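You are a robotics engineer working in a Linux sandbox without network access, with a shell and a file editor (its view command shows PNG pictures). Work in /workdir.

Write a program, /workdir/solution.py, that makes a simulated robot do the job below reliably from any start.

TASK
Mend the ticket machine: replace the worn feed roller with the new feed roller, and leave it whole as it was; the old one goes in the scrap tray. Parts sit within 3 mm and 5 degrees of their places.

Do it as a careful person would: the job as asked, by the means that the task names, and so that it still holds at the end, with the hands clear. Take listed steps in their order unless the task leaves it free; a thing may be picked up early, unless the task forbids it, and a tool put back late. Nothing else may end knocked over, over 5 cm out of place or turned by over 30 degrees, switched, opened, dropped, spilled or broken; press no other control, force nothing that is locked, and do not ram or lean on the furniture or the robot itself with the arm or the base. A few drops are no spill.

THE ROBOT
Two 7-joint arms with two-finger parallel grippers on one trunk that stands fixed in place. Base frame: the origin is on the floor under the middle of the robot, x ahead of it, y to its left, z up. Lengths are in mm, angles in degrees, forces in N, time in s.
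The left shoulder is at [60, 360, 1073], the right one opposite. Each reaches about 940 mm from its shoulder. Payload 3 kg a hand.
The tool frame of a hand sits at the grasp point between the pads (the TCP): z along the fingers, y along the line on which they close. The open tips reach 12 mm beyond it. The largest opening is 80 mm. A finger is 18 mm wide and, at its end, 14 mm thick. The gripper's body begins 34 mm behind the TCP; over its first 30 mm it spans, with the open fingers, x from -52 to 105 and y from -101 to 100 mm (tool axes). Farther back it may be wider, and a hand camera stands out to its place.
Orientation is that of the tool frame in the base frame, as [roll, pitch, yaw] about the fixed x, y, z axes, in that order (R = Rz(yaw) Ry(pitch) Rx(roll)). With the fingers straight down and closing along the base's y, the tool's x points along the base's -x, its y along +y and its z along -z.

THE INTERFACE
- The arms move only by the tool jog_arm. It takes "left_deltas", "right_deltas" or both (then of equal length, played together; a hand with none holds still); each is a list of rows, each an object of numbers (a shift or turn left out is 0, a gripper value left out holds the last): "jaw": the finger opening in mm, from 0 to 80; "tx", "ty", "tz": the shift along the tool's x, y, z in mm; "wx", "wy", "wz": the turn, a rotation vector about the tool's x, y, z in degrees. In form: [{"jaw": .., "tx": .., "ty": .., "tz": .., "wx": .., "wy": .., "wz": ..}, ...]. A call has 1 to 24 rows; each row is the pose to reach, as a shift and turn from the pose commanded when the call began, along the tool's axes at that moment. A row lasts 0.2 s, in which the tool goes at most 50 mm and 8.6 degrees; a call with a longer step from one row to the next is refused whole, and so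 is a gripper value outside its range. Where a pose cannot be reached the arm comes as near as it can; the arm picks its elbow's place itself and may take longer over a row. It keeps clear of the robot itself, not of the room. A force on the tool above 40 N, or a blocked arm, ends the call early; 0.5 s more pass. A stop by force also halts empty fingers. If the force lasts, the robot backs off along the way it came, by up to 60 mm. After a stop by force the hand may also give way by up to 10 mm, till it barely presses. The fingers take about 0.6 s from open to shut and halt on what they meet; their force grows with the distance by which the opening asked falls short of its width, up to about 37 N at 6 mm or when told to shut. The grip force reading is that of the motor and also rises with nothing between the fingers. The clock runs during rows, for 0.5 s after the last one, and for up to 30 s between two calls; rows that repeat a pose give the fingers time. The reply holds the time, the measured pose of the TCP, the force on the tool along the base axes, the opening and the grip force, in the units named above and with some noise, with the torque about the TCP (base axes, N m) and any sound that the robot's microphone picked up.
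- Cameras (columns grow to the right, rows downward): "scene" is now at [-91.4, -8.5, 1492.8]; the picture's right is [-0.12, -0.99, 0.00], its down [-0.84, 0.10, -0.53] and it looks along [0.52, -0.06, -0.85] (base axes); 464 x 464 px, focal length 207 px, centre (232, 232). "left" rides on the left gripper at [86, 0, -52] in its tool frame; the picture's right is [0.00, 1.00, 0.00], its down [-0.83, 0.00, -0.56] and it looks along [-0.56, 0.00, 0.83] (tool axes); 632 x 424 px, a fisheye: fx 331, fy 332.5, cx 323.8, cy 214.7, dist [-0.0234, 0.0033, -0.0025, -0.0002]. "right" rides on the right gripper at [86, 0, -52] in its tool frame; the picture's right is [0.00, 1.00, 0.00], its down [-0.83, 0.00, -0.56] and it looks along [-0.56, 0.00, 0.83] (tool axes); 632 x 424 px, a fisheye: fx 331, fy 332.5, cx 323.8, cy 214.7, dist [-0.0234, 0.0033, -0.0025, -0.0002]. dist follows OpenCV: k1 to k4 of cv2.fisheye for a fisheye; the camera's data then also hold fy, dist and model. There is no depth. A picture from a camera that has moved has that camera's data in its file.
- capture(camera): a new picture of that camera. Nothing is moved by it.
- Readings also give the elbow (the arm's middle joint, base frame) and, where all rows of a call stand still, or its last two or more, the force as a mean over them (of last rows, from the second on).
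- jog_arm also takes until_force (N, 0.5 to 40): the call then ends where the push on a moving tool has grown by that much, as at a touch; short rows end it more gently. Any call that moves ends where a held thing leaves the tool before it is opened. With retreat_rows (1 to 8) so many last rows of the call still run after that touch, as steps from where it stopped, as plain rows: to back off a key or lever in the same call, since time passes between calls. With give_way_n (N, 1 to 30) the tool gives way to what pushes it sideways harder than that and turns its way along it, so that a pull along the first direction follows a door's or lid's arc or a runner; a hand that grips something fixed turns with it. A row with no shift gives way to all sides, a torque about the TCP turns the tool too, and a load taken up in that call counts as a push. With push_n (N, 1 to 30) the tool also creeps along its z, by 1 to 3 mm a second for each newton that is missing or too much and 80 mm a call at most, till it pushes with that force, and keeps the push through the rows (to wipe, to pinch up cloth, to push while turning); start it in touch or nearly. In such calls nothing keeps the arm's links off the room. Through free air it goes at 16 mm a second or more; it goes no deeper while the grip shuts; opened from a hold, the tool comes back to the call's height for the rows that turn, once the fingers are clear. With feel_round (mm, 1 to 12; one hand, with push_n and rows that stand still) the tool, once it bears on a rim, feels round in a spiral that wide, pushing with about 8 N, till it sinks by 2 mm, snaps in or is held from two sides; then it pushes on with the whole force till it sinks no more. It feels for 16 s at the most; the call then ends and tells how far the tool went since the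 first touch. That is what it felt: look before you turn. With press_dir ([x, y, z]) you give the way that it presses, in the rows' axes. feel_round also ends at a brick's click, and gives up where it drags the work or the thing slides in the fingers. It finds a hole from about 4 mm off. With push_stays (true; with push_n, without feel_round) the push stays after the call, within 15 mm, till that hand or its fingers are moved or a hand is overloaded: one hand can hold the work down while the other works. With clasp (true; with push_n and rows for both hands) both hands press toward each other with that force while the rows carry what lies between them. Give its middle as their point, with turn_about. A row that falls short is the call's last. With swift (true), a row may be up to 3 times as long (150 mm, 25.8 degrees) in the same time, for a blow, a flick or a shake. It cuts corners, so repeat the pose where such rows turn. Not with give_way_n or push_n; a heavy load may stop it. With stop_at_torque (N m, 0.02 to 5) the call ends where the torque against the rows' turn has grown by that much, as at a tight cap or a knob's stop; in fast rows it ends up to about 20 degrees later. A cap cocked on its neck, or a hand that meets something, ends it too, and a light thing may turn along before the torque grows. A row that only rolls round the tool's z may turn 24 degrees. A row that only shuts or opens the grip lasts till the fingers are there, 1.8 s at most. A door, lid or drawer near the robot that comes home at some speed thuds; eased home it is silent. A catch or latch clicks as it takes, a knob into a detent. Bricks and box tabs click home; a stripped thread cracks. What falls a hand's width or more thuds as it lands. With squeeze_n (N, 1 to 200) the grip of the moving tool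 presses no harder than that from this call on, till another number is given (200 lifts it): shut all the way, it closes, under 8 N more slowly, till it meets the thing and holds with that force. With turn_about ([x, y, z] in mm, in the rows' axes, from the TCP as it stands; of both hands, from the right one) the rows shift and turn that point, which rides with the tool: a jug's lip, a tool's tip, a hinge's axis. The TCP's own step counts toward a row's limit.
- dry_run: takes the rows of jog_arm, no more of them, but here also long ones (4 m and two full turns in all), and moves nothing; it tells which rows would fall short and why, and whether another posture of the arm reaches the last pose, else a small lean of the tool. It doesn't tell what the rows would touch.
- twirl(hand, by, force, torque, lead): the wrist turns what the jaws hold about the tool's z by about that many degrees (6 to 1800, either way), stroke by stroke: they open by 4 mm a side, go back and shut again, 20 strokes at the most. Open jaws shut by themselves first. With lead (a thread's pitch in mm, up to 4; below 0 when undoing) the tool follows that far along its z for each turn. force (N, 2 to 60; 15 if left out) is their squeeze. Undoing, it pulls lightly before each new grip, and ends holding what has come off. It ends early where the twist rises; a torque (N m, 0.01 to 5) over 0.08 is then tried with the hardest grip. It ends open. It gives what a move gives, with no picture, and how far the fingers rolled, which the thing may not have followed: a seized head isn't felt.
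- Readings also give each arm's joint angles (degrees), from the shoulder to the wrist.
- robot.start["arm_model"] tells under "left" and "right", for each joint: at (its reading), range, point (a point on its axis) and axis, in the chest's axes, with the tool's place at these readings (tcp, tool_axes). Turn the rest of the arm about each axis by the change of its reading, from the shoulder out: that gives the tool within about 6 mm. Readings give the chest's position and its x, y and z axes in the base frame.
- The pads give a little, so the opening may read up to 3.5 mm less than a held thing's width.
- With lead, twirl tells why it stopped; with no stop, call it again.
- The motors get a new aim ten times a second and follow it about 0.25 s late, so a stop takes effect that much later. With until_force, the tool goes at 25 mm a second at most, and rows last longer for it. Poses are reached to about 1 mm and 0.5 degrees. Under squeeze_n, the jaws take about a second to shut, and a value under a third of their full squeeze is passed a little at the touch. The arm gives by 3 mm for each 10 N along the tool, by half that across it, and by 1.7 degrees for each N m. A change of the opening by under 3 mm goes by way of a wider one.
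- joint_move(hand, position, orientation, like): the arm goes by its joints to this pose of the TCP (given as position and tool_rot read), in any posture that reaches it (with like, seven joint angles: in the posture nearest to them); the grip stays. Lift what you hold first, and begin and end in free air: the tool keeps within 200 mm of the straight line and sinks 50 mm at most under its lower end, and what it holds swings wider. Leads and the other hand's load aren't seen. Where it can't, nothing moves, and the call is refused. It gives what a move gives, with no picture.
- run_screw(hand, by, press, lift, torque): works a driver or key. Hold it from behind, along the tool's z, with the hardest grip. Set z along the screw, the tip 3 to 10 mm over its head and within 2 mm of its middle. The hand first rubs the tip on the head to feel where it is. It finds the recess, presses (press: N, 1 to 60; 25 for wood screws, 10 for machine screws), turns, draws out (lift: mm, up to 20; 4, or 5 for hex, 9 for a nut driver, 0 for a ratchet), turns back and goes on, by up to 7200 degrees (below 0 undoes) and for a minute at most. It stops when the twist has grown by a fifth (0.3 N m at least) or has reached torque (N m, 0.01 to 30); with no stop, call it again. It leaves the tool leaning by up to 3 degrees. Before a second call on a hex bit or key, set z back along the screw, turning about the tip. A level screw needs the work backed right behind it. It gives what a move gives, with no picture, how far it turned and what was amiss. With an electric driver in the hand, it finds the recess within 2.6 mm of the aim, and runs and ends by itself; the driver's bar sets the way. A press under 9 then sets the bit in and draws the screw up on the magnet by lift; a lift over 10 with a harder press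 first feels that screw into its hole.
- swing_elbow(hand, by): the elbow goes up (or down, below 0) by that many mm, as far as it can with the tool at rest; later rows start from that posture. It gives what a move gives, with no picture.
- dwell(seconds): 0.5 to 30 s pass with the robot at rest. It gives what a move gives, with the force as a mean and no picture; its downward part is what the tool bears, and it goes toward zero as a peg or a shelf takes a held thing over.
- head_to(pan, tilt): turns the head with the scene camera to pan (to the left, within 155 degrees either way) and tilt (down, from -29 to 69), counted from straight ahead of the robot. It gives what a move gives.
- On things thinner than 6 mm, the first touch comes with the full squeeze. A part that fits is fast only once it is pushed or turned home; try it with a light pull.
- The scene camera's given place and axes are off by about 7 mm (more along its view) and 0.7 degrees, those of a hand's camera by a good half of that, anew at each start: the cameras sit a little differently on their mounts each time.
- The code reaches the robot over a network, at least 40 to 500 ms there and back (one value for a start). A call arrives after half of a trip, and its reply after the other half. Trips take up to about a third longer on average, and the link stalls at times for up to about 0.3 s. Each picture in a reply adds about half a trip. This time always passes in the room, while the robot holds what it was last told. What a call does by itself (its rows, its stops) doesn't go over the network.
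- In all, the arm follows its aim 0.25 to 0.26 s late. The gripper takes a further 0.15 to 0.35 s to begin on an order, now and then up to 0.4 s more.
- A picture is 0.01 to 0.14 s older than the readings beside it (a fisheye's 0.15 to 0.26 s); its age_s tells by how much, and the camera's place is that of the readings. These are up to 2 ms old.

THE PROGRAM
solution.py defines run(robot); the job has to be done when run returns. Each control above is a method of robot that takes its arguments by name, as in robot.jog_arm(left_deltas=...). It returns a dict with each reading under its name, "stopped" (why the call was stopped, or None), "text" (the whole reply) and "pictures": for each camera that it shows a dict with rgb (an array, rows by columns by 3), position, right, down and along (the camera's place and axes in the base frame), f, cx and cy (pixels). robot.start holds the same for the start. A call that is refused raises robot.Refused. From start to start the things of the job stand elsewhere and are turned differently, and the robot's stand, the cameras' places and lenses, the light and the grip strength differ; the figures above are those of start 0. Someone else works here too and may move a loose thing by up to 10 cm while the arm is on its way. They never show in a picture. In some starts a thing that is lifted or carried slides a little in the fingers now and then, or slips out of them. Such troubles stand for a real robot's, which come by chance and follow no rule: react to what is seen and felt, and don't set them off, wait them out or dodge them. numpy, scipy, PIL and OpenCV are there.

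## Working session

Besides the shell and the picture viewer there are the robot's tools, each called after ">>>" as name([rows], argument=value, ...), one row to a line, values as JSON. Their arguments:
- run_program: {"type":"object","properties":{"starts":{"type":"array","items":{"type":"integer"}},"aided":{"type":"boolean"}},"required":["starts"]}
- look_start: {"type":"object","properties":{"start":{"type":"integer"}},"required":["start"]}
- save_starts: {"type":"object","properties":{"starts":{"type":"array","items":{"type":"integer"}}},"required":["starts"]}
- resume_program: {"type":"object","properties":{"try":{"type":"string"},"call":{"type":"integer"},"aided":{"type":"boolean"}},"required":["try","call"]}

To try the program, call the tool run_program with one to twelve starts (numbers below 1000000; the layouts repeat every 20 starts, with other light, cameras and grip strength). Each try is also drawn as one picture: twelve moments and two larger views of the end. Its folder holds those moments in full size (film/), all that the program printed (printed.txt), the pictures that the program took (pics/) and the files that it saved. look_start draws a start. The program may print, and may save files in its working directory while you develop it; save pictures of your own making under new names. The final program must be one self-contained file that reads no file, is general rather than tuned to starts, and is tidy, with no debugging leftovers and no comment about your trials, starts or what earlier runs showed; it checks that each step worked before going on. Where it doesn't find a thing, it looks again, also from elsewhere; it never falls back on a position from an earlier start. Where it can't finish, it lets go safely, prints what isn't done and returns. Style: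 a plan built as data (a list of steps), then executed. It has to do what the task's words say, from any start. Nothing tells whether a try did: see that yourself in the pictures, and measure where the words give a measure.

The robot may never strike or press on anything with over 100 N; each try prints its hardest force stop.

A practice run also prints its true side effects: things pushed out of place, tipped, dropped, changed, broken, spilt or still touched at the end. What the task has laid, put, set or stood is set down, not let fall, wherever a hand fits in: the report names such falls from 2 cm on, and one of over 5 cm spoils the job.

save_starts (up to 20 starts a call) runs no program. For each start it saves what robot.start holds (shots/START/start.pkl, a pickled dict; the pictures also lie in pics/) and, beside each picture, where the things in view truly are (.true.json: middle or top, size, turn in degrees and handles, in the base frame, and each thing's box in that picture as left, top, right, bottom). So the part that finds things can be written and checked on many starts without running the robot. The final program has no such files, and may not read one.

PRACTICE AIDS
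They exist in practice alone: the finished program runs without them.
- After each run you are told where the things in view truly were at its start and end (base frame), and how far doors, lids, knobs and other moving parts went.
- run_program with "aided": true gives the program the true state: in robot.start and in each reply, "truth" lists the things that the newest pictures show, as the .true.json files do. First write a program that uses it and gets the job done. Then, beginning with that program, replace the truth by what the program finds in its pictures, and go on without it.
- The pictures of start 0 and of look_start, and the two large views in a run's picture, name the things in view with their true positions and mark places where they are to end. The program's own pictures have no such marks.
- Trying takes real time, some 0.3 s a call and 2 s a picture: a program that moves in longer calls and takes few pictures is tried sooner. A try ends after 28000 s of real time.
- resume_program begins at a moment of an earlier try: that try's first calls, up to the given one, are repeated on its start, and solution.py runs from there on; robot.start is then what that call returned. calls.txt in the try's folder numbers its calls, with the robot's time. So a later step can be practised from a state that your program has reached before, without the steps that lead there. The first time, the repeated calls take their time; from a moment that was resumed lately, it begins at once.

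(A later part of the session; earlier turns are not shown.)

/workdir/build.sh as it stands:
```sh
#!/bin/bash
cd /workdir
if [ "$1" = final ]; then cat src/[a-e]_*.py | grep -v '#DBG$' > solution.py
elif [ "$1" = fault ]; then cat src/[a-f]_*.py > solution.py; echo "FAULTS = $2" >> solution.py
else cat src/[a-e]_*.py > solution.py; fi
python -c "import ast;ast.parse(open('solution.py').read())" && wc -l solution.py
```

>>> run_program(starts=[212,213,214,215,216,217,218,219,220,221,222,223])

```text
start 212: the program ran to its end; ended at 254 s after 118 calls; force stops 1, the hardest at 40 N; side effects: none; picture: runs/028_start212/film.png
truly, at the start (base frame, mm): ticket machine middle [415.0, 49.0, 824.0], turned -92.0 degrees; new feed roller middle [412.0, 154.0, 799.0], turned -90.0 degrees; bearing clip middle [381.0, 100.0, 846.0], turned -92.0 degrees; bearing clip middle [378.0, 1.0, 846.0], turned -92.0 degrees; worn feed roller middle [380.0, 56.0, 831.0], turned -164.0 degrees; kiosk scrap top [445.0, 227.0, 784.0], turned -90.0 degrees; rubber stamp middle [660.0, -210.0, 909.0], turned -80.0 degrees; parcel scale tare button middle [576.0, 0.0, 844.0], slid to -0.0 (shut 0.0, open 2.0); parcel scale middle [695.0, 60.0, 970.0], turned -90.0 degrees; scrap tray middle [445.0, 227.0, 791.0], turned -90.0 degrees; ink pad middle [680.0, -350.0, 878.0], turned -90.0 degrees; stapler arm middle [920.0, -272.0, 911.0], turned to -0.0 degrees (shut 0.0, open 9.0); stapler middle [920.0, -270.0, 886.0], turned -75.0 degrees
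truly, at the end (base frame, mm): ticket machine middle [414.0, 50.0, 824.0], turned -92.0 degrees; new feed roller middle [379.0, 56.0, 831.0], turned -2.0 degrees; bearing clip middle [381.0, 100.0, 846.0], turned -92.0 degrees; bearing clip middle [377.0, 1.0, 846.0], turned -92.0 degrees; worn feed roller middle [445.0, 225.0, 793.0], turned -89.0 degrees; kiosk scrap top [445.0, 227.0, 784.0], turned -90.0 degrees; scrap tray middle [445.0, 227.0, 791.0], turned -90.0 degrees; marker pen middle [600.0, -520.0, 879.0], turned -20.0 degrees; parcel scale tare button middle [576.0, 0.0, 844.0], slid to -0.0 (shut 0.0, open 2.0); parcel scale middle [695.0, 60.0, 970.0], turned -90.0 degrees; ink pad middle [680.0, -350.0, 878.0], turned -90.0 degrees; calculator middle [720.0, -620.0, 880.0], turned -98.0 degrees
truly, parts that move: parcel scale tare button slides from 0 (shut) to 2 (open) mm: -0 at the start, -0 to -0 on the way, -0 at the end; stapler arm turns from 0 (shut) to 9 (open) degrees: -0 at the start, -0 to -0 on the way, -0 at the end
Done: the new roller is clipped in, and the worn one is in the scrap tray.

start 213: the program ran to its end; ended at 307 s after 120 calls; force stops 0; side effects: none; picture: runs/028_start213/film.png
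truly, at the start (base frame, mm): ticket machine middle [548.0, -10.0, 824.0], turned -89.0 degrees; new feed roller middle [512.0, 104.0, 799.0], turned -90.0 degrees; bearing clip middle [512.0, 39.0, 846.0], turned -89.0 degrees; bearing clip middle [515.0, -60.0, 846.0], turned -89.0 degrees; worn feed roller middle [513.0, -6.0, 831.0], turned 1.0 degrees; kiosk scrap top [519.0, 220.0, 784.0], turned -83.0 degrees; parcel scale tare button middle [676.0, -50.0, 844.0], slid to -0.0 (shut 0.0, open 2.0); scrap tray middle [519.0, 220.0, 791.0], turned -83.0 degrees; rubber stamp middle [760.0, -260.0, 909.0], turned -80.0 degrees; parcel scale middle [795.0, 10.0, 970.0], turned -90.0 degrees; ink pad middle [780.0, -400.0, 878.0], turned -90.0 degrees
truly, at the end (base frame, mm): ticket machine middle [543.0, -10.0, 824.0], turned -89.0 degrees; new feed roller middle [508.0, -5.0, 831.0], turned -179.0 degrees; bearing clip middle [507.0, 39.0, 846.0], turned -90.0 degrees; bearing clip middle [508.0, -60.0, 846.0], turned -90.0 degrees; worn feed roller middle [519.0, 220.0, 792.0], turned 97.0 degrees; kiosk scrap top [519.0, 220.0, 784.0], turned -83.0 degrees; scrap tray middle [519.0, 220.0, 791.0], turned -83.0 degrees; parcel scale tare button middle [676.0, -50.0, 844.0], slid to -0.0 (shut 0.0, open 2.0); parcel scale middle [795.0, 10.0, 970.0], turned -90.0 degrees; marker pen middle [700.0, -570.0, 879.0], turned -20.0 degrees
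truly, parts that move: parcel scale tare button slides from 0 (shut) to 2 (open) mm: -0 at the start, -0 to -0 on the way, -0 at the end
the new roller did not go home: trying again
Done: the new roller is clipped in, and the worn one is in the scrap tray.

start 214: the program ran to its end; ended at 296 s after 129 calls; force stops 0; side effects: none; picture: runs/028_start214/film.png
truly, at the start (base frame, mm): ticket machine middle [535.0, 0.0, 824.0], turned -97.0 degrees; new feed roller middle [562.0, 104.0, 799.0], turned -90.0 degrees; bearing clip middle [506.0, 53.0, 846.0], turned -97.0 degrees; bearing clip middle [495.0, -46.0, 846.0], turned -97.0 degrees; worn feed roller middle [501.0, 9.0, 831.0], turned -7.0 degrees; kiosk scrap top [544.0, 195.0, 784.0], turned -87.0 degrees; parcel scale tare button middle [726.0, -50.0, 844.0], slid to -0.0 (shut 0.0, open 2.0); rubber stamp middle [810.0, -260.0, 909.0], turned -80.0 degrees; scrap tray middle [544.0, 195.0, 791.0], turned -87.0 degrees; parcel scale middle [845.0, 10.0, 970.0], turned -90.0 degrees; ink pad middle [830.0, -400.0, 878.0], turned -90.0 degrees
truly, at the end (base frame, mm): ticket machine middle [535.0, 0.0, 824.0], turned -97.0 degrees; new feed roller middle [501.0, 9.0, 831.0], turned -6.0 degrees; bearing clip middle [506.0, 53.0, 846.0], turned -97.0 degrees; bearing clip middle [494.0, -45.0, 846.0], turned -97.0 degrees; worn feed roller middle [544.0, 195.0, 792.0], turned 94.0 degrees; kiosk scrap top [544.0, 195.0, 784.0], turned -87.0 degrees; scrap tray middle [544.0, 195.0, 791.0], turned -87.0 degrees; parcel scale tare button middle [726.0, -50.0, 844.0], slid to -0.0 (shut 0.0, open 2.0); parcel scale middle [845.0, 10.0, 970.0], turned -90.0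 degrees; marker pen middle [750.0, -570.0, 879.0], turned -20.0 degrees
truly, parts that move: parcel scale tare button slides from 0 (shut) to 2 (open) mm: -0 at the start, -0 to -0 on the way, -0 at the end
Done: the new roller is clipped in, and the worn one is in the scrap tray.

start 215: the program ran to its end; ended at 342 s after 136 calls; force stops 0; side effects: none; picture: runs/028_start215/film.png
truly, at the start (base frame, mm): ticket machine middle [486.0, -114.0, 824.0], turned -95.0 degrees; new feed roller middle [512.0, 4.0, 799.0], turned -90.0 degrees; bearing clip middle [455.0, -62.0, 846.0], turned -95.0 degrees; bearing clip middle [447.0, -161.0, 846.0], turned -95.0 degrees; worn feed roller middle [451.0, -106.0, 831.0], turned -5.0 degrees; kiosk scrap top [544.0, 118.0, 784.0], turned -77.0 degrees; scrap tray middle [544.0, 118.0, 791.0], turned -77.0 degrees; rubber stamp middle [760.0, -360.0, 909.0], turned -80.0 degrees; ink pad middle [780.0, -500.0, 878.0], turned -90.0 degrees; parcel scale tare button middle [676.0, -150.0, 844.0], slid to -0.0 (shut 0.0, open 2.0); parcel scale middle [795.0, -90.0, 970.0], turned -90.0 degrees; marker pen middle [700.0, -670.0, 879.0], turned -20.0 degrees
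truly, at the end (base frame, mm): ticket machine middle [484.0, -111.0, 824.0], turned -96.0 degrees; new feed roller middle [450.0, -103.0, 831.0], turned 174.0 degrees; bearing clip middle [455.0, -58.0, 846.0], turned -96.0 degrees; bearing clip middle [444.0, -157.0, 846.0], turned -96.0 degrees; worn feed roller middle [544.0, 118.0, 793.0], turned -77.0 degrees; kiosk scrap top [544.0, 119.0, 784.0], turned -77.0 degrees; scrap tray middle [544.0, 119.0, 791.0], turned -77.0 degrees; parcel scale middle [795.0, -90.0, 970.0], turned -90.0 degrees; parcel scale tare button middle [676.0, -150.0, 844.0], slid to -0.0 (shut 0.0, open 2.0); marker pen middle [700.0, -670.0, 879.0], turned -20.0 degrees
truly, parts that move: parcel scale tare button slides from 0 (shut) to 2 (open) mm: -0 at the start, -0 to -0 on the way, -0 at the end
the new roller did not go home: trying again
Done: the new roller is clipped in, and the worn one is in the scrap tray.

start 216: the program ran to its end; ended at 296 s after 130 calls; force stops 0; side effects: none; picture: runs/028_start216/film.png
truly, at the start (base frame, mm): ticket machine middle [492.0, -67.0, 824.0], turned -83.0 degrees; new feed roller middle [512.0, 54.0, 799.0], turned -90.0 degrees; bearing clip middle [451.0, -23.0, 846.0], turned -83.0 degrees; bearing clip middle [464.0, -121.0, 846.0], turned -83.0 degrees; worn feed roller middle [456.0, -67.0, 831.0], turned 7.0 degrees; kiosk scrap top [548.0, 189.0, 784.0], turned 90.0 degrees; scrap tray middle [548.0, 189.0, 791.0], turned 90.0 degrees; rubber stamp middle [760.0, -310.0, 909.0], turned -80.0 degrees; parcel scale tare button middle [676.0, -100.0, 844.0], slid to -0.0 (shut 0.0, open 2.0); parcel scale middle [795.0, -40.0,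 970.0], turned -90.0 degrees; ink pad middle [780.0, -450.0, 878.0], turned -90.0 degrees
truly, at the end (base frame, mm): ticket machine middle [491.0, -67.0, 824.0], turned -83.0 degrees; new feed roller middle [456.0, -66.0, 831.0], turned -173.0 degrees; bearing clip middle [450.0, -22.0, 846.0], turned -83.0 degrees; bearing clip middle [463.0, -121.0, 846.0], turned -83.0 degrees; worn feed roller middle [548.0, 189.0, 792.0], turned 90.0 degrees; kiosk scrap top [548.0, 189.0, 784.0], turned 90.0 degrees; scrap tray middle [548.0, 189.0, 791.0], turned 90.0 degrees; parcel scale middle [795.0, -40.0, 970.0], turned -90.0 degrees; parcel scale tare button middle [676.0, -100.0, 844.0], slid to -0.0 (shut 0.0, open 2.0); marker pen middle [700.0, -620.0, 879.0], turned -20.0 degrees
truly, parts that move: parcel scale tare button slides from 0 (shut) to 2 (open) mm: -0 at the start, -0 to -0 on the way, -0 at the end
Done: the new roller is clipped in, and the worn one is in the scrap tray.

start 217: the program ran to its end; ended at 329 s after 138 calls; force stops 0; side effects: none; picture: runs/028_start217/film.png
truly, at the start (base frame, mm): ticket machine middle [339.0, -171.0, 824.0], turned -88.0 degrees; new feed roller middle [362.0, -46.0, 799.0], turned -90.0 degrees; bearing clip middle [302.0, -123.0, 846.0], turned -88.0 degrees; bearing clip middle [306.0, -222.0, 846.0], turned -88.0 degrees; worn feed roller middle [303.0, -167.0, 831.0], turned 2.0 degrees; kiosk scrap top [382.0, 50.0, 784.0], turned -77.0 degrees; scrap tray middle [382.0, 50.0, 791.0], turned -77.0 degrees; rubber stamp middle [610.0, -410.0, 909.0], turned -80.0 degrees; ink pad middle [630.0, -550.0, 878.0], turned -90.0 degrees; parcel scale tare button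 middle [526.0, -200.0, 844.0], slid to -0.0 (shut 0.0, open 2.0); parcel scale middle [645.0, -140.0, 970.0], turned -90.0 degrees; marker pen middle [550.0, -720.0, 879.0], turned -20.0 degrees
truly, at the end (base frame, mm): ticket machine middle [338.0, -170.0, 824.0], turned -88.0 degrees; new feed roller middle [304.0, -167.0, 831.0], turned -178.0 degrees; bearing clip middle [301.0, -122.0, 846.0], turned -88.0 degrees; bearing clip middle [306.0, -221.0, 846.0], turned -87.0 degrees; worn feed roller middle [381.0, 50.0, 792.0], turned -77.0 degrees; kiosk scrap top [382.0, 50.0, 784.0], turned -77.0 degrees; scrap tray middle [382.0, 50.0, 791.0], turned -77.0 degrees; rubber stamp middle [610.0, -410.0, 909.0], turned -80.0 degrees; ink pad middle [630.0, -550.0, 878.0], turned -90.0 degrees; marker pen middle [550.0, -720.0, 879.0], turned -20.0 degrees; parcel scale tare button middle [526.0, -200.0, 844.0], slid to -0.0 (shut 0.0, open 2.0); parcel scale middle [645.0, -140.0, 970.0], turned -90.0 degrees
truly, parts that move: parcel scale tare button slides from 0 (shut) to 2 (open) mm: -0 at the start, -0 to -0 on the way, -0 at the end
the far side clip did not go home: trying again
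Done: the new roller is clipped in, and the worn one is in the scrap tray.

start 218: the program ran to its end; ended at 282 s after 114 calls; force stops 0; side effects: none; picture: runs/028_start218/film.png
truly, at the start (base frame, mm): ticket machine middle [507.0, 35.0, 824.0], turned -100.0 degrees; new feed roller middle [512.0, 154.0, 799.0], turned -90.0 degrees; bearing clip middle [481.0, 90.0, 846.0], turned -100.0 degrees; bearing clip middle [464.0, -8.0, 846.0], turned -100.0 degrees; worn feed roller middle [473.0, 46.0, 831.0], turned -10.0 degrees; kiosk scrap top [539.0, 235.0, 784.0], turned -95.0 degrees; scrap tray middle [539.0, 235.0, 791.0], turned -95.0 degrees; rubber stamp middle [760.0, -210.0, 909.0], turned -80.0 degrees; parcel scale tare button middle [676.0, 0.0, 844.0], slid to -0.0 (shut 0.0, open 2.0); ink pad middle [780.0, -350.0, 878.0], turned -90.0 degrees; parcel scale middle [795.0, 60.0, 970.0], turned -90.0 degrees
truly, at the end (base frame, mm): ticket machine middle [506.0, 35.0, 824.0], turned -100.0 degrees; new feed roller middle [473.0, 46.0, 831.0], turned 170.0 degrees; bearing clip middle [480.0, 90.0, 846.0], turned -100.0 degrees; bearing clip middle [463.0, -7.0, 846.0], turned -100.0 degrees; worn feed roller middle [540.0, 233.0, 792.0], turned 85.0 degrees; kiosk scrap top [539.0, 234.0, 784.0], turned -95.0 degrees; scrap tray middle [539.0, 234.0, 791.0], turned -95.0 degrees; parcel scale tare button middle [676.0, 0.0, 844.0], slid to -0.0 (shut 0.0, open 2.0); parcel scale middle [795.0, 60.0, 970.0], turned -90.0 degrees; marker pen middle [700.0, -520.0, 879.0], turned -20.0 degrees
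truly, parts that move: parcel scale tare button slides from 0 (shut) to 2 (open) mm: -0 at the start, -0 to -0 on the way, -0 at the end
Done: the new roller is clipped in, and the worn one is in the scrap tray.

start 219: the program ran to its end; ended at 245 s after 114 calls; force stops 0; side effects: none; picture: runs/028_start219/film.png
truly, at the start (base frame, mm): ticket machine middle [438.0, -117.0, 824.0], turned -102.0 degrees; new feed roller middle [412.0, 4.0, 799.0], turned -90.0 degrees; bearing clip middle [413.0, -61.0, 846.0], turned -102.0 degrees; bearing clip middle [393.0, -158.0, 846.0], turned -102.0 degrees; worn feed roller middle [404.0, -104.0, 831.0], turned -12.0 degrees; kiosk scrap top [424.0, 94.0, 784.0], turned -92.0 degrees; rubber stamp middle [660.0, -360.0, 909.0], turned -80.0 degrees; ink pad middle [680.0, -500.0, 878.0], turned -90.0 degrees; scrap tray middle [424.0, 94.0, 791.0], turned -92.0 degrees; parcel scale middle [695.0, -90.0, 970.0], turned -90.0 degrees; parcel scale tare button middle [576.0, -150.0, 844.0], slid to -0.0 (shut 0.0, open 2.0); marker pen middle [600.0, -670.0, 879.0], turned -20.0 degrees; stapler arm middle [920.0, -421.0, 911.0], turned to -0.0 degrees (shut 0.0, open 9.0)
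truly, at the end (base frame, mm): ticket machine middle [437.0, -116.0, 824.0], turned -102.0 degrees; new feed roller middle [404.0, -104.0, 831.0], turned 168.0 degrees; bearing clip middle [413.0, -61.0, 846.0], turned -102.0 degrees; bearing clip middle [393.0, -158.0, 846.0], turned -102.0 degrees; worn feed roller middle [416.0, 94.0, 792.0], turned 88.0 degrees; kiosk scrap top [424.0, 94.0, 784.0], turned -92.0 degrees; scrap tray middle [424.0, 94.0, 791.0], turned -92.0 degrees; marker pen middle [600.0, -670.0, 879.0], turned -20.0 degrees; ink pad middle [680.0, -500.0, 878.0], turned -90.0 degrees; parcel scale tare button middle [576.0, -150.0, 844.0], slid to -0.0 (shut 0.0, open 2.0); rubber stamp middle [660.0, -360.0, 909.0], turned -80.0 degrees; parcel scale middle [695.0, -90.0, 970.0], turned -90.0 degrees
truly, parts that move: parcel scale tare button slides from 0 (shut) to 2 (open) mm: -0 at the start, -0 to -0 on the way, -0 at the end; stapler arm turns from 0 (shut) to 9 (open) degrees: -0 at the start, -0 to -0 on the way, -0 at the end
Done: the new roller is clipped in, and the worn one is in the scrap tray.

start 220: the program ran to its end; ended at 258 s after 115 calls; force stops 0; side effects: none; picture: runs/028_start220/film.png
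truly, at the start (base frame, mm): ticket machine middle [386.0, -154.0, 824.0], turned -97.0 degrees; new feed roller middle [412.0, -46.0, 799.0], turned -90.0 degrees; bearing clip middle [358.0, -100.0, 846.0], turned -97.0 degrees; bearing clip middle [346.0, -199.0, 846.0], turned -97.0 degrees; worn feed roller middle [352.0, -144.0, 831.0], turned -7.0 degrees; kiosk scrap top [389.0, 51.0, 784.0], turned -62.0 degrees; rubber stamp middle [660.0, -410.0, 909.0], turned -80.0 degrees; ink pad middle [680.0, -550.0, 878.0], turned -90.0 degrees; parcel scale middle [695.0, -140.0, 970.0], turned -90.0 degrees; marker pen middle [600.0, -720.0, 879.0], turned -20.0 degrees; parcel scale tare button middle [576.0, -200.0, 844.0], slid to -0.0 (shut 0.0, open 2.0); scrap tray middle [389.0, 51.0, 791.0], turned -62.0 degrees
truly, at the end (base frame, mm): ticket machine middle [386.0, -154.0, 824.0], turned -97.0 degrees; new feed roller middle [352.0, -144.0, 831.0], turned -7.0 degrees; bearing clip middle [358.0, -100.0, 846.0], turned -98.0 degrees; bearing clip middle [345.0, -198.0, 846.0], turned -97.0 degrees; worn feed roller middle [388.0, 52.0, 793.0], turned -61.0 degrees; kiosk scrap top [389.0, 51.0, 784.0], turned -61.0 degrees; scrap tray middle [389.0, 51.0, 791.0], turned -61.0 degrees; rubber stamp middle [660.0, -410.0, 909.0], turned -80.0 degrees; ink pad middle [680.0, -550.0, 878.0], turned -90.0 degrees; parcel scale tare button middle [576.0, -200.0, 844.0], slid to -0.0 (shut 0.0, open 2.0); marker pen middle [600.0, -720.0, 879.0], turned -20.0 degrees; parcel scale middle [695.0, -140.0, 970.0], turned -90.0 degrees
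truly, parts that move: parcel scale tare button slides from 0 (shut) to 2 (open) mm: -0 at the start, -0 to -0 on the way, -0 at the end
Done: the new roller is clipped in, and the worn one is in the scrap tray.

start 221: the program ran to its end; ended at 290 s after 114 calls; force stops 0; side effects: none; picture: runs/028_start221/film.png
truly, at the start (base frame, mm): ticket machine middle [545.0, -51.0, 824.0], turned -95.0 degrees; new feed roller middle [562.0, 54.0, 799.0], turned -90.0 degrees; bearing clip middle [514.0, 1.0, 846.0], turned -95.0 degrees; bearing clip middle [505.0, -97.0, 846.0], turned -95.0 degrees; worn feed roller middle [510.0, -43.0, 831.0], turned -167.0 degrees; kiosk scrap top [606.0, 166.0, 784.0], turned -90.0 degrees; rubber stamp middle [810.0, -310.0, 909.0], turned -80.0 degrees; ink pad middle [830.0, -450.0, 878.0], turned -90.0 degrees; parcel scale tare button middle [726.0, -100.0, 844.0], slid to -0.0 (shut 0.0, open 2.0); scrap tray middle [606.0, 166.0, 791.0], turned -90.0 degrees; marker pen middle [750.0, -620.0, 879.0], turned -20.0 degrees; parcel scale middle [845.0, -40.0, 970.0], turned -90.0 degrees
truly, at the end (base frame, mm): ticket machine middle [545.0, -51.0, 824.0], turned -95.0 degrees; new feed roller middle [511.0, -43.0, 831.0], turned 175.0 degrees; bearing clip middle [514.0, 1.0, 846.0], turned -96.0 degrees; bearing clip middle [505.0, -97.0, 846.0], turned -96.0 degrees; worn feed roller middle [607.0, 166.0, 792.0], turned 90.0 degrees; kiosk scrap top [606.0, 165.0, 784.0], turned -90.0 degrees; scrap tray middle [606.0, 165.0, 791.0], turned -90.0 degrees; parcel scale middle [845.0, -40.0, 970.0], turned -90.0 degrees; parcel scale tare button middle [726.0, -100.0, 844.0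], slid to -0.0 (shut 0.0, open 2.0)
truly, parts that move: parcel scale tare button slides from 0 (shut) to 2 (open) mm: -0 at the start, -0 to -0 on the way, -0 at the end
Done: the new roller is clipped in, and the worn one is in the scrap tray.

start 222: the program ran to its end; ended at 260 s after 114 calls; force stops 0; side effects: none; picture: runs/028_start222/film.png
truly, at the start (base frame, mm): ticket machine middle [462.0, -110.0, 824.0], turned -87.0 degrees; new feed roller middle [462.0, 4.0, 799.0], turned -90.0 degrees; bearing clip middle [424.0, -62.0, 846.0], turned -87.0 degrees; bearing clip middle [430.0, -161.0, 846.0], turned -87.0 degrees; worn feed roller middle [426.0, -107.0, 831.0], turned 3.0 degrees; kiosk scrap top [482.0, 106.0, 784.0], turned -97.0 degrees; scrap tray middle [482.0, 106.0, 791.0], turned -97.0 degrees; rubber stamp middle [710.0, -360.0, 909.0], turned -80.0 degrees; parcel scale tare button middle [626.0, -150.0, 844.0], slid to -0.0 (shut 0.0, open 2.0); ink pad middle [730.0, -500.0, 878.0], turned -90.0 degrees; parcel scale middle [745.0, -90.0, 970.0], turned -90.0 degrees
truly, at the end (base frame, mm): ticket machine middle [461.0, -110.0, 824.0], turned -87.0 degrees; new feed roller middle [426.0, -107.0, 831.0], turned -176.0 degrees; bearing clip middle [423.0, -62.0, 846.0], turned -87.0 degrees; bearing clip middle [429.0, -161.0, 846.0], turned -86.0 degrees; worn feed roller middle [482.0, 106.0, 792.0], turned 83.0 degrees; kiosk scrap top [482.0, 106.0, 784.0], turned -97.0 degrees; scrap tray middle [482.0, 106.0, 791.0], turned -97.0 degrees; parcel scale tare button middle [626.0, -150.0, 844.0], slid to -0.0 (shut 0.0, open 2.0); marker pen middle [650.0, -670.0, 879.0], turned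 -20.0 degrees; parcel scale middle [745.0, -90.0, 970.0], turned -90.0 degrees; ink pad middle [730.0, -500.0, 878.0], turned -90.0 degrees; rubber stamp middle [710.0, -360.0, 909.0], turned -80.0 degrees
truly, parts that move: parcel scale tare button slides from 0 (shut) to 2 (open) mm: -0 at the start, -0 to -0 on the way, -0 at the end
Done: the new roller is clipped in, and the worn one is in the scrap tray.

start 223: the program ran to its end; ended at 250 s after 114 calls; force stops 0; side effects: none; picture: runs/028_start223/film.png
truly, at the start (base frame, mm): ticket machine middle [377.0, -65.0, 824.0], turned -86.0 degrees; new feed roller middle [362.0, 54.0, 799.0], turned -90.0 degrees; bearing clip middle [339.0, -18.0, 846.0], turned -86.0 degrees; bearing clip middle [346.0, -117.0, 846.0], turned -86.0 degrees; worn feed roller middle [341.0, -63.0, 831.0], turned 4.0 degrees; kiosk scrap top [346.0, 162.0, 784.0], turned -101.0 degrees; rubber stamp middle [610.0, -310.0, 909.0], turned -80.0 degrees; ink pad middle [630.0, -450.0, 878.0], turned -90.0 degrees; parcel scale middle [645.0, -40.0, 970.0], turned -90.0 degrees; parcel scale tare button middle [526.0, -100.0, 844.0], slid to -0.0 (shut 0.0, open 2.0); scrap tray middle [346.0, 162.0, 791.0], turned -101.0 degrees; marker pen middle [550.0, -620.0, 879.0], turned -20.0 degrees; stapler arm middle [870.0, -372.0, 911.0], turned to -0.0 degrees (shut 0.0, open 9.0); stapler middle [870.0, -370.0, 886.0], turned -75.0 degrees; top supply unit drawer middle [712.0, -510.0, 744.0], slid to 0.0 (shut 0.0, open 445.0)
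truly, at the end (base frame, mm): ticket machine middle [377.0, -65.0, 824.0], turned -86.0 degrees; new feed roller middle [342.0, -62.0, 831.0], turned -176.0 degrees; bearing clip middle [339.0, -18.0, 846.0], turned -86.0 degrees; bearing clip middle [345.0, -117.0, 846.0], turned -86.0 degrees; worn feed roller middle [346.0, 161.0, 793.0], turned 79.0 degrees; kiosk scrap top [346.0, 162.0, 784.0], turned -101.0 degrees; scrap tray middle [346.0, 162.0, 791.0], turned -101.0 degrees; marker pen middle [550.0, -620.0, 879.0], turned -20.0 degrees; ink pad middle [630.0, -450.0, 878.0], turned -90.0 degrees; rubber stamp middle [610.0, -310.0, 909.0], turned -80.0 degrees; parcel scale tare button middle [526.0, -100.0, 844.0], slid to -0.0 (shut 0.0, open 2.0); parcel scale middle [645.0, -40.0, 970.0], turned -90.0 degrees; calculator middle [670.0, -720.0, 880.0], turned -98.0 degrees
truly, parts that move: parcel scale tare button slides from 0 (shut) to 2 (open) mm: -0 at the start, -0 to -0 on the way, -0 at the end; stapler arm turns from 0 (shut) to 9 (open) degrees: -0 at the start, -0 to -0 on the way, -0 at the end; top supply unit drawer slides from 0 (shut) to 445 (open) mm: 0 at the start, 0 to 0 on the way, 0 at the end
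Done: the new roller is clipped in, and the worn one is in the scrap tray.
```

```bash
cd /workdir && ls runs/028_start212 && cut -c1-260 runs/028_start212/calls.txt
```

```text
calls.txt
film
film.png
pics
printed.txt
solution.py
1 3.2 s jog_arm
2 6.3 s jog_arm
3 6.3 s capture
4 8.6 s jog_arm
5 8.6 s capture
6 11.9 s jog_arm
7 11.9 s capture
8 14.6 s jog_arm
9 14.7 s capture
10 18.8 s jog_arm
11 18.9 s capture
12 34.3 s jog_arm
13 34.4 s capture
14 36.7 s jog_arm
15 38.4 s jog_arm
16 40.2 s jog_arm
17 42.6 s jog_arm
18 42.6 s capture
19 47.3 s jog_arm
20 47.4 s capture
21 49.1 s jog_arm
22 51.6 s jog_arm
23 53.2 s jog_arm
24 54.7 s jog_arm
25 54.8 s capture
26 60.0 s jog_arm
27 60.0 s capture
28 62.3 s jog_arm
29 64.2 s jog_arm
30 66.2 s jog_arm
31 68.2 s jog_arm
32 68.2 s capture
33 74.3 s jog_arm
34 75.5 s jog_arm
35 75.6 s capture
36 77.5 s jog_arm
37 79.9 s jog_arm
38 81.7 s jog_arm
39 83.2 s jog_arm
40 83.3 s capture
41 91.0 s jog_arm
42 91.0 s capture
43 93.3 s jog_arm
44 95.1 s jog_arm
45 96.8 s jog_arm
46 98.8 s jog_arm
47 98.8 s capture
48 107.0 s jog_arm
49 107.0 s capture
50 112.2 s jog_arm
51 114.7 s jog_arm
52 116.4 s jog_arm
53 118.0 s jog_arm
54 118.0 s capture
55 126.6 s jog_arm
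56 126.7 s capture
57 128.5 s jog_arm
58 130.5 s jog_arm
59 132.2 s jog_arm
60 134.2 s jog_arm
61 134.3 s capture
62 142.9 s jog_arm
63 142.9 s capture
64 147.5 s jog_arm
65 150.7 s jog_arm
66 152.7 s jog_arm
67 154.9 s jog_arm
68 156.4 s jog_arm
69 156.5 s capture
70 162.4 s jog_arm
71 162.5 s capture
72 164.2 s jog_arm
73 166.0 s jog_arm
74 167.8 s jog_arm
75 169.8 s jog_arm
76 169.8 s capture
77 175.3 s jog_arm
78 176.5 s jog_arm
79 176.6 s capture
80 179.8 s jog_arm
81 181.8 s jog_arm
82 183.5 s jog_arm
83 183.6 s capture
84 185.9 s jog_arm
85 187.5 s jog_arm
86 187.5 s capture
87 193.2 s jog_arm
88 193.3 s capture
89 195.0 s jog_arm
90 196.7 s jog_arm
91 198.5 s jog_arm
92 200.8 s jog_arm
93 200.9 s capture
94 205.2 s jog_arm
95 205.3 s capture
96 207.9 s jog_arm
97 209.4 s jog_arm
98 213.2 s jog_arm
99 213.3 s capture
100 214.3 s jog_arm
101 215.9 s jog_arm
102 215.9 s capture
103 218.8 s jog_arm
104 220.3 s jog_arm
105 222.4 s jog_arm
106 224.1 s jog_arm
107 229.1 s jog_arm
108 229.1 s capture
109 231.9 s jog_arm
110 232.0 s capture
111 236.4 s jog_arm
112 236.4 s capture
113 249.7 s jog_arm
114 249.8 s capture
115 251.9 s jog_arm
116 252.0 s capture
117 254.4 s jog_arm
118 254.4 s capture
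```

View /workdir/runs/028_start212/film.png

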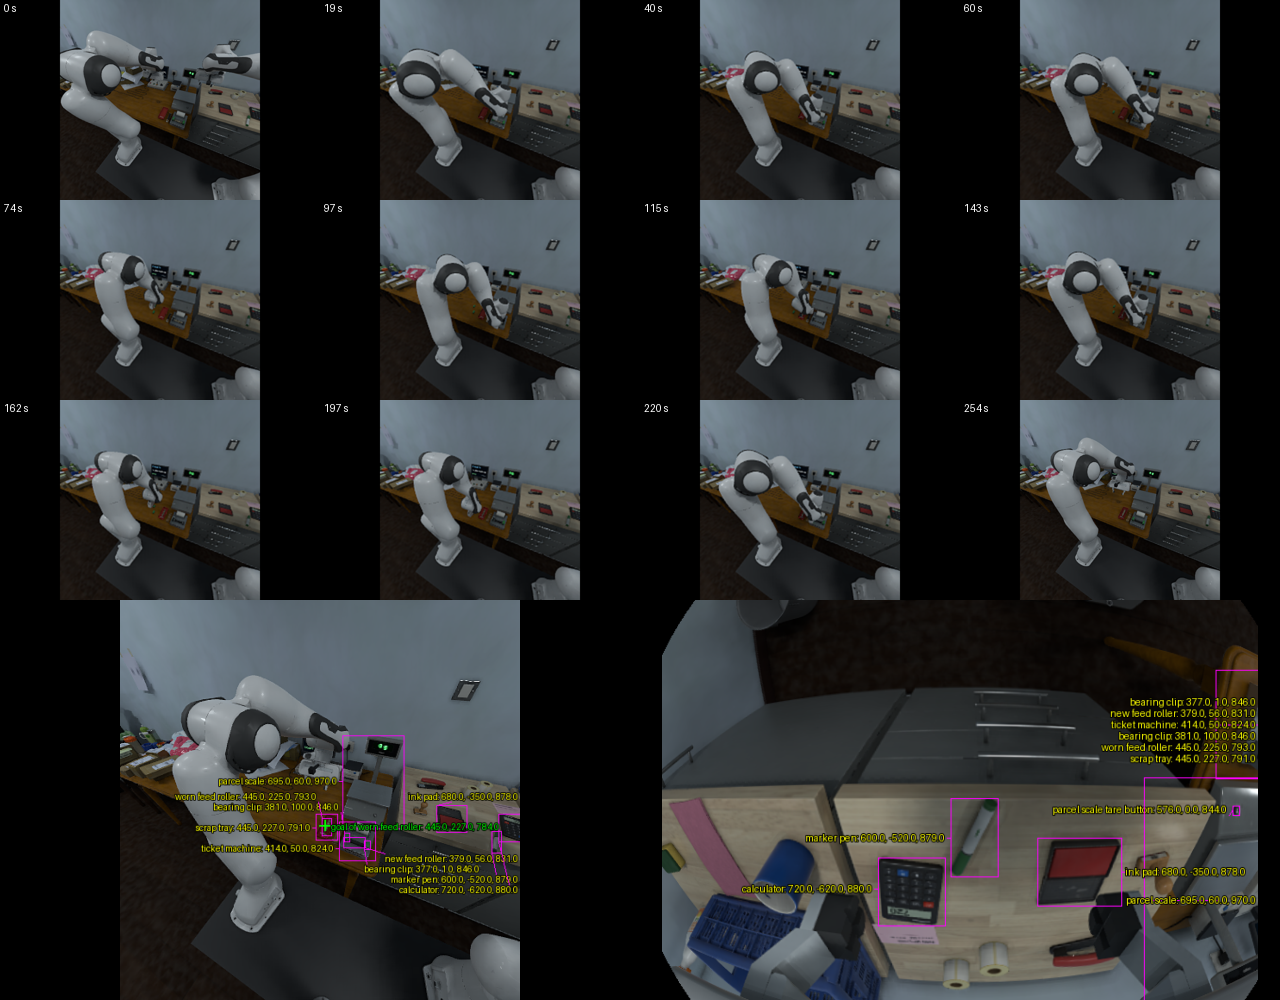

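```bash
cd /workdir && ./build.sh && cat src/c_hand.py
```

```text
1347 solution.py


# ---------------------------------------------------------------- the hand

YAW_RANGE = (-245.0, 55.0)      # of the left hand with its fingers down
SHOULDER = (60.0, 360.0)        # of the left arm
WRIST = (0.0, 0.0, -207.0)      # in the tool frame
REACH = (350.0, 750.0)          # how far from the shoulder the wrist is neither cramped nor stretched


class Setback(Exception):
    """An attempt went wrong, but another may work."""


class Stuck(Exception):
    """A step can't be done."""


def hand_yaw(tool):
    """The tool's heading, counted within the wrist's range."""
    middle = np.mean(YAW_RANGE)
    return middle + wrap(heading(tool) - middle)


def is_in_range(tool):
    return YAW_RANGE[0] < hand_yaw(tool) < YAW_RANGE[1]


def within_reach(tool):
    """The tool pose, shifted on its level if the arm needs that."""
    outward = apply(tool, WRIST)[:2] - SHOULDER
    return shift(*(unit(outward) * np.clip(norm(outward), *REACH) - outward)) @ tool


def between(start, end, share):
    """A tool pose part of the way from one to another, turning the way that the wrist can."""
    def split(tool):
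        yaw = hand_yaw(tool)
        return np.r_[tool[:3, 3], to_vector(turn('z', -yaw) @ tool @ DOWN)[3:], yaw]

    values = (1 - share) * split(start) + share * split(end)
    return pose(values[:3]) @ turn('z', values[6]) @ from_vector(np.r_[0, 0, 0, values[3:6]]) @ DOWN


def stages(start, end, length, angle):
    """Tool poses from one to another, no farther apart than that length and angle."""
    halfway = to_vector(inv(start) @ between(start, end, 0.5))
    count = int(2 * max(norm(halfway[:3]) / length, norm(halfway[3:]) / angle)) + 1
    return [between(start, end, (k + 1) / count) for k in range(count)]


class Hand:
    """One arm with its gripper and camera, moved by tool poses in the base frame."""

    def __init__(self, robot, side):
        self.robot, self.side, self.reply = robot, side, robot.start
        self.aim, self.sound, self.fell_short = self.pose, '', False
        self.mount = inv(self.pose) @ camera_pose(robot.start['pictures'][side])

    def reading(self, name):
        return self.reply[f'{self.side}_{name}']

    @property
    def pose(self):
        axes = Rotation.from_euler('xyz', self.reading('tool_rot'), degrees=True).as_matrix()
        return pose(self.reading('position'), axes)

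    @property
    def gap(self):
        return self.reading('finger_gap')

    @property
    def is_twisted(self):
        return self.fell_short or abs(self.reading('joint angles')[2]) > 45

    @property
    def heard_catch(self):
        """Whether the last sound was that of a catch that takes. One that lets go pops."""
        return self.sound.endswith('snap')

    def listen(self, reply):
        self.sound = str(reply.get('heard') or self.sound)

    def is_at(self, tool):
        miss = to_vector(inv(tool) @ self.pose)
        return norm(miss[:3]) < (5 if self.reply.get('stopped') else 9) and norm(miss[3:]) < 3.5

    def untwist(self):
        """Brings the arm back to a plain posture with its elbow up. The hand must be in free air."""
        x, y = self.pose[:2, 3] - SHOULDER
        bearing = float(np.degrees(np.arctan2(-y, x)))
        with suppress(self.robot.Refused):
            self.reply = self.robot.joint_move(
                hand=self.side, position=self.reading('position'), orientation=self.reading('tool_rot'),
                like=[bearing, 0, 0, 125, 0, 60, bearing + float(hand_yaw(self.pose))])
        self.aim, self.fell_short = self.pose, False
        log('  ! untwist', self.reading('joint angles'))  #DBG

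    def play(self, poses, jaw=None, **options):
        """One call through the poses. Tells whether it ran to its end."""
        rows = [dict(zip(('tx', 'ty', 'tz', 'wx', 'wy', 'wz'), to_vector(inv(self.aim) @ tool).tolist()))
                for tool in poses]
        if jaw is not None:
            rows[0]['jaw'] = jaw
        try:
            self.reply = self.robot.jog_arm(**{f'{self.side}_deltas': rows}, **options)
        except self.robot.Refused as refusal:
            raise Setback(f'a move was refused ({refusal})') from refusal
        self.listen(self.reply)
        is_free = not self.reply['stopped'] and 'push_n' not in options
        ended = is_free and self.is_at(poses[-1])
        self.fell_short = is_free and not ended
        log('   jog', len(rows), jaw, options, 't', self.reply['time'], 'at', self.pose[:3, 3], round(hand_yaw(self.pose), 1), 'err', to_vector(inv(poses[-1]) @ self.pose), 'F', self.reading('force'), 'gap', self.gap, self.reply['stopped'] or '', self.reply.get('heard', ''))  #DBG
        # The next rows start from the last aim, which the arm misses a little: half of that is made up for.
        self.aim = between(poses[-1], self.pose, 0.5) if ended else self.pose
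        return ended

    def move(self, *waypoints, step=45.0, jaw=None, **options):
        """Goes straight through the waypoints and rests there. Tells whether it got there."""
        poses = [tool for start, end in zip((self.aim, *waypoints), waypoints)
                 for tool in stages(start, end, step, 7.5)]
        poses.append(poses[-1])
        return all(self.play(poses[k:k + 20], jaw, **options) for k in range(0, len(poses), 20))

    def set_jaw(self, jaw):
        self.play([self.aim] * 4, jaw)

    def push_down(self, force, stroke=np.zeros(3), **options):
        """Presses straight down, and goes along the stroke meanwhile."""
        poses = [pose(share * stroke) @ self.aim for share in np.linspace(0, 1, 6 + int(norm(stroke) / 4))]
        self.play(poses, push_n=force, press_dir=(-self.aim[2, :3]).tolist(), **options)

    def look(self):
        reply = self.robot.capture(camera=self.side)
        self.listen(reply)
        if reply.get('heard'): log('  ! heard in capture', reply['heard'])  #DBG
        self.count = getattr(self, 'count', -1) + 1  #DBG
        pickle.dump({**self.reply, **reply, 'mount': self.mount}, open(f'v{self.count:02d}.pkl', 'wb')); log('   view', self.count)  #DBG
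        self.truth = reply.get('truth', [])  #DBG
        return View(reply['pictures'][self.side], self.pose, self.mount, [(hand_solids(self.gap), self.pose)])

    def viewpoint(self, target, yaw, pitch, distance):
        """The tool pose from which the camera looks at the target, down at that pitch and from that distance."""
        camera = pose(target) @ turn('z', yaw) @ turn('y', pitch - CAMERA_PITCH) @ DOWN @ pose(axes=self.mount[:3, :3])
        return within_reach(camera @ shift(z=-distance) @ inv(self.mount))
```

>>> run_program(starts=[212,213,215,217], aided=true)

```text
start 212: the program ran to its end; ended at 234 s after 114 calls; force stops 0; side effects: none; picture: runs/029_start212/film.png
truly, at the start (base frame, mm): ticket machine middle [415.0, 49.0, 824.0], turned -92.0 degrees; new feed roller middle [412.0, 154.0, 799.0], turned -90.0 degrees; bearing clip middle [381.0, 100.0, 846.0], turned -92.0 degrees; bearing clip middle [378.0, 1.0, 846.0], turned -92.0 degrees; worn feed roller middle [380.0, 56.0, 831.0], turned -164.0 degrees; kiosk scrap top [445.0, 227.0, 784.0], turned -90.0 degrees; rubber stamp middle [660.0, -210.0, 909.0], turned -80.0 degrees; parcel scale tare button middle [576.0, 0.0, 844.0], slid to -0.0 (shut 0.0, open 2.0); parcel scale middle [695.0, 60.0, 970.0], turned -90.0 degrees; scrap tray middle [445.0, 227.0, 791.0], turned -90.0 degrees; ink pad middle [680.0, -350.0, 878.0], turned -90.0 degrees; stapler arm middle [920.0, -272.0, 911.0], turned to -0.0 degrees (shut 0.0, open 9.0); stapler middle [920.0, -270.0, 886.0], turned -75.0 degrees
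truly, at the end (base frame, mm): ticket machine middle [413.0, 50.0, 824.0], turned -92.0 degrees; new feed roller middle [378.0, 56.0, 831.0], turned -2.0 degrees; bearing clip middle [380.0, 101.0, 846.0], turned -92.0 degrees; bearing clip middle [376.0, 2.0, 846.0], turned -92.0 degrees; worn feed roller middle [445.0, 227.0, 793.0], turned -90.0 degrees; kiosk scrap top [445.0, 227.0, 784.0], turned -90.0 degrees; scrap tray middle [445.0, 227.0, 791.0], turned -90.0 degrees; marker pen middle [600.0, -520.0, 879.0], turned -20.0 degrees; parcel scale tare button middle [576.0, 0.0, 844.0], slid to -0.0 (shut 0.0, open 2.0); parcel scale middle [695.0, 60.0, 970.0], turned -90.0 degrees; ink pad middle [680.0, -350.0, 878.0], turned -90.0 degrees; calculator middle [720.0, -620.0, 880.0], turned -98.0 degrees
truly, parts that move: parcel scale tare button slides from 0 (shut) to 2 (open) mm: -0 at the start, -0 to -0 on the way, -0 at the end; stapler arm turns from 0 (shut) to 9 (open) degrees: -0 at the start, -0 to -0 on the way, -0 at the end
Done: the new roller is clipped in, and the worn one is in the scrap tray.

start 213: the program ran to its end; ended at 296 s after 120 calls; force stops 0; side effects: none; picture: runs/029_start213/film.png
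truly, at the start (base frame, mm): ticket machine middle [548.0, -10.0, 824.0], turned -89.0 degrees; new feed roller middle [512.0, 104.0, 799.0], turned -90.0 degrees; bearing clip middle [512.0, 39.0, 846.0], turned -89.0 degrees; bearing clip middle [515.0, -60.0, 846.0], turned -89.0 degrees; worn feed roller middle [513.0, -6.0, 831.0], turned 1.0 degrees; kiosk scrap top [519.0, 220.0, 784.0], turned -83.0 degrees; parcel scale tare button middle [676.0, -50.0, 844.0], slid to -0.0 (shut 0.0, open 2.0); scrap tray middle [519.0, 220.0, 791.0], turned -83.0 degrees; rubber stamp middle [760.0, -260.0, 909.0], turned -80.0 degrees; parcel scale middle [795.0, 10.0, 970.0], turned -90.0 degrees; ink pad middle [780.0, -400.0, 878.0], turned -90.0 degrees
truly, at the end (base frame, mm): ticket machine middle [544.0, -8.0, 824.0], turned -89.0 degrees; new feed roller middle [509.0, -3.0, 831.0], turned -179.0 degrees; bearing clip middle [508.0, 41.0, 846.0], turned -89.0 degrees; bearing clip middle [509.0, -58.0, 846.0], turned -89.0 degrees; worn feed roller middle [519.0, 220.0, 793.0], turned 97.0 degrees; kiosk scrap top [519.0, 220.0, 784.0], turned -83.0 degrees; scrap tray middle [519.0, 220.0, 791.0], turned -83.0 degrees; parcel scale tare button middle [676.0, -50.0, 844.0], slid to -0.0 (shut 0.0, open 2.0); parcel scale middle [795.0, 10.0, 970.0], turned -90.0 degrees; marker pen middle [700.0, -570.0, 879.0], turned -20.0 degrees
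truly, parts that move: parcel scale tare button slides from 0 (shut) to 2 (open) mm: -0 at the start, -0 to -0 on the way, -0 at the end
the new roller did not go home: trying again
Done: the new roller is clipped in, and the worn one is in the scrap tray.

start 215: the program ran to its end; ended at 314 s after 130 calls; force stops 0; side effects: none; picture: runs/029_start215/film.png
truly, at the start (base frame, mm): ticket machine middle [486.0, -114.0, 824.0], turned -95.0 degrees; new feed roller middle [512.0, 4.0, 799.0], turned -90.0 degrees; bearing clip middle [455.0, -62.0, 846.0], turned -95.0 degrees; bearing clip middle [447.0, -161.0, 846.0], turned -95.0 degrees; worn feed roller middle [451.0, -106.0, 831.0], turned -5.0 degrees; kiosk scrap top [544.0, 118.0, 784.0], turned -77.0 degrees; scrap tray middle [544.0, 118.0, 791.0], turned -77.0 degrees; rubber stamp middle [760.0, -360.0, 909.0], turned -80.0 degrees; ink pad middle [780.0, -500.0, 878.0], turned -90.0 degrees; parcel scale tare button middle [676.0, -150.0, 844.0], slid to -0.0 (shut 0.0, open 2.0); parcel scale middle [795.0, -90.0, 970.0], turned -90.0 degrees; marker pen middle [700.0, -670.0, 879.0], turned -20.0 degrees
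truly, at the end (base frame, mm): ticket machine middle [484.0, -113.0, 824.0], turned -95.0 degrees; new feed roller middle [449.0, -104.0, 831.0], turned 175.0 degrees; bearing clip middle [453.0, -61.0, 846.0], turned -95.0 degrees; bearing clip middle [445.0, -160.0, 846.0], turned -95.0 degrees; worn feed roller middle [545.0, 117.0, 792.0], turned -77.0 degrees; kiosk scrap top [545.0, 118.0, 784.0], turned -77.0 degrees; scrap tray middle [545.0, 118.0, 791.0], turned -77.0 degrees; parcel scale middle [795.0, -90.0, 970.0], turned -90.0 degrees; parcel scale tare button middle [676.0, -150.0, 844.0], slid to -0.0 (shut 0.0, open 2.0); marker pen middle [700.0, -670.0, 879.0], turned -20.0 degrees
truly, parts that move: parcel scale tare button slides from 0 (shut) to 2 (open) mm: -0 at the start, -0 to -0 on the way, -0 at the end
Done: the new roller is clipped in, and the worn one is in the scrap tray.

start 217: the program ran to its end; ended at 307 s after 131 calls; force stops 0; side effects: none; picture: runs/029_start217/film.png
truly, at the start (base frame, mm): ticket machine middle [339.0, -171.0, 824.0], turned -88.0 degrees; new feed roller middle [362.0, -46.0, 799.0], turned -90.0 degrees; bearing clip middle [302.0, -123.0, 846.0], turned -88.0 degrees; bearing clip middle [306.0, -222.0, 846.0], turned -88.0 degrees; worn feed roller middle [303.0, -167.0, 831.0], turned 2.0 degrees; kiosk scrap top [382.0, 50.0, 784.0], turned -77.0 degrees; scrap tray middle [382.0, 50.0, 791.0], turned -77.0 degrees; rubber stamp middle [610.0, -410.0, 909.0], turned -80.0 degrees; ink pad middle [630.0, -550.0, 878.0], turned -90.0 degrees; parcel scale tare button middle [526.0, -200.0, 844.0], slid to -0.0 (shut 0.0, open 2.0); parcel scale middle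 [645.0, -140.0, 970.0], turned -90.0 degrees; marker pen middle [550.0, -720.0, 879.0], turned -20.0 degrees
truly, at the end (base frame, mm): ticket machine middle [338.0, -170.0, 824.0], turned -88.0 degrees; new feed roller middle [303.0, -166.0, 831.0], turned -178.0 degrees; bearing clip middle [301.0, -122.0, 846.0], turned -88.0 degrees; bearing clip middle [305.0, -221.0, 846.0], turned -88.0 degrees; worn feed roller middle [382.0, 49.0, 793.0], turned -77.0 degrees; kiosk scrap top [382.0, 50.0, 784.0], turned -77.0 degrees; scrap tray middle [382.0, 50.0, 791.0], turned -77.0 degrees; rubber stamp middle [610.0, -410.0, 909.0], turned -80.0 degrees; ink pad middle [630.0, -550.0, 878.0], turned -90.0 degrees; marker pen middle [550.0, -720.0, 879.0], turned -20.0 degrees; parcel scale tare button middle [526.0, -200.0, 844.0], slid to -0.0 (shut 0.0, open 2.0); parcel scale middle [645.0, -140.0, 970.0], turned -90.0 degrees
truly, parts that move: parcel scale tare button slides from 0 (shut) to 2 (open) mm: -0 at the start, -0 to -0 on the way, -0 at the end
Done: the new roller is clipped in, and the worn one is in the scrap tray.
```

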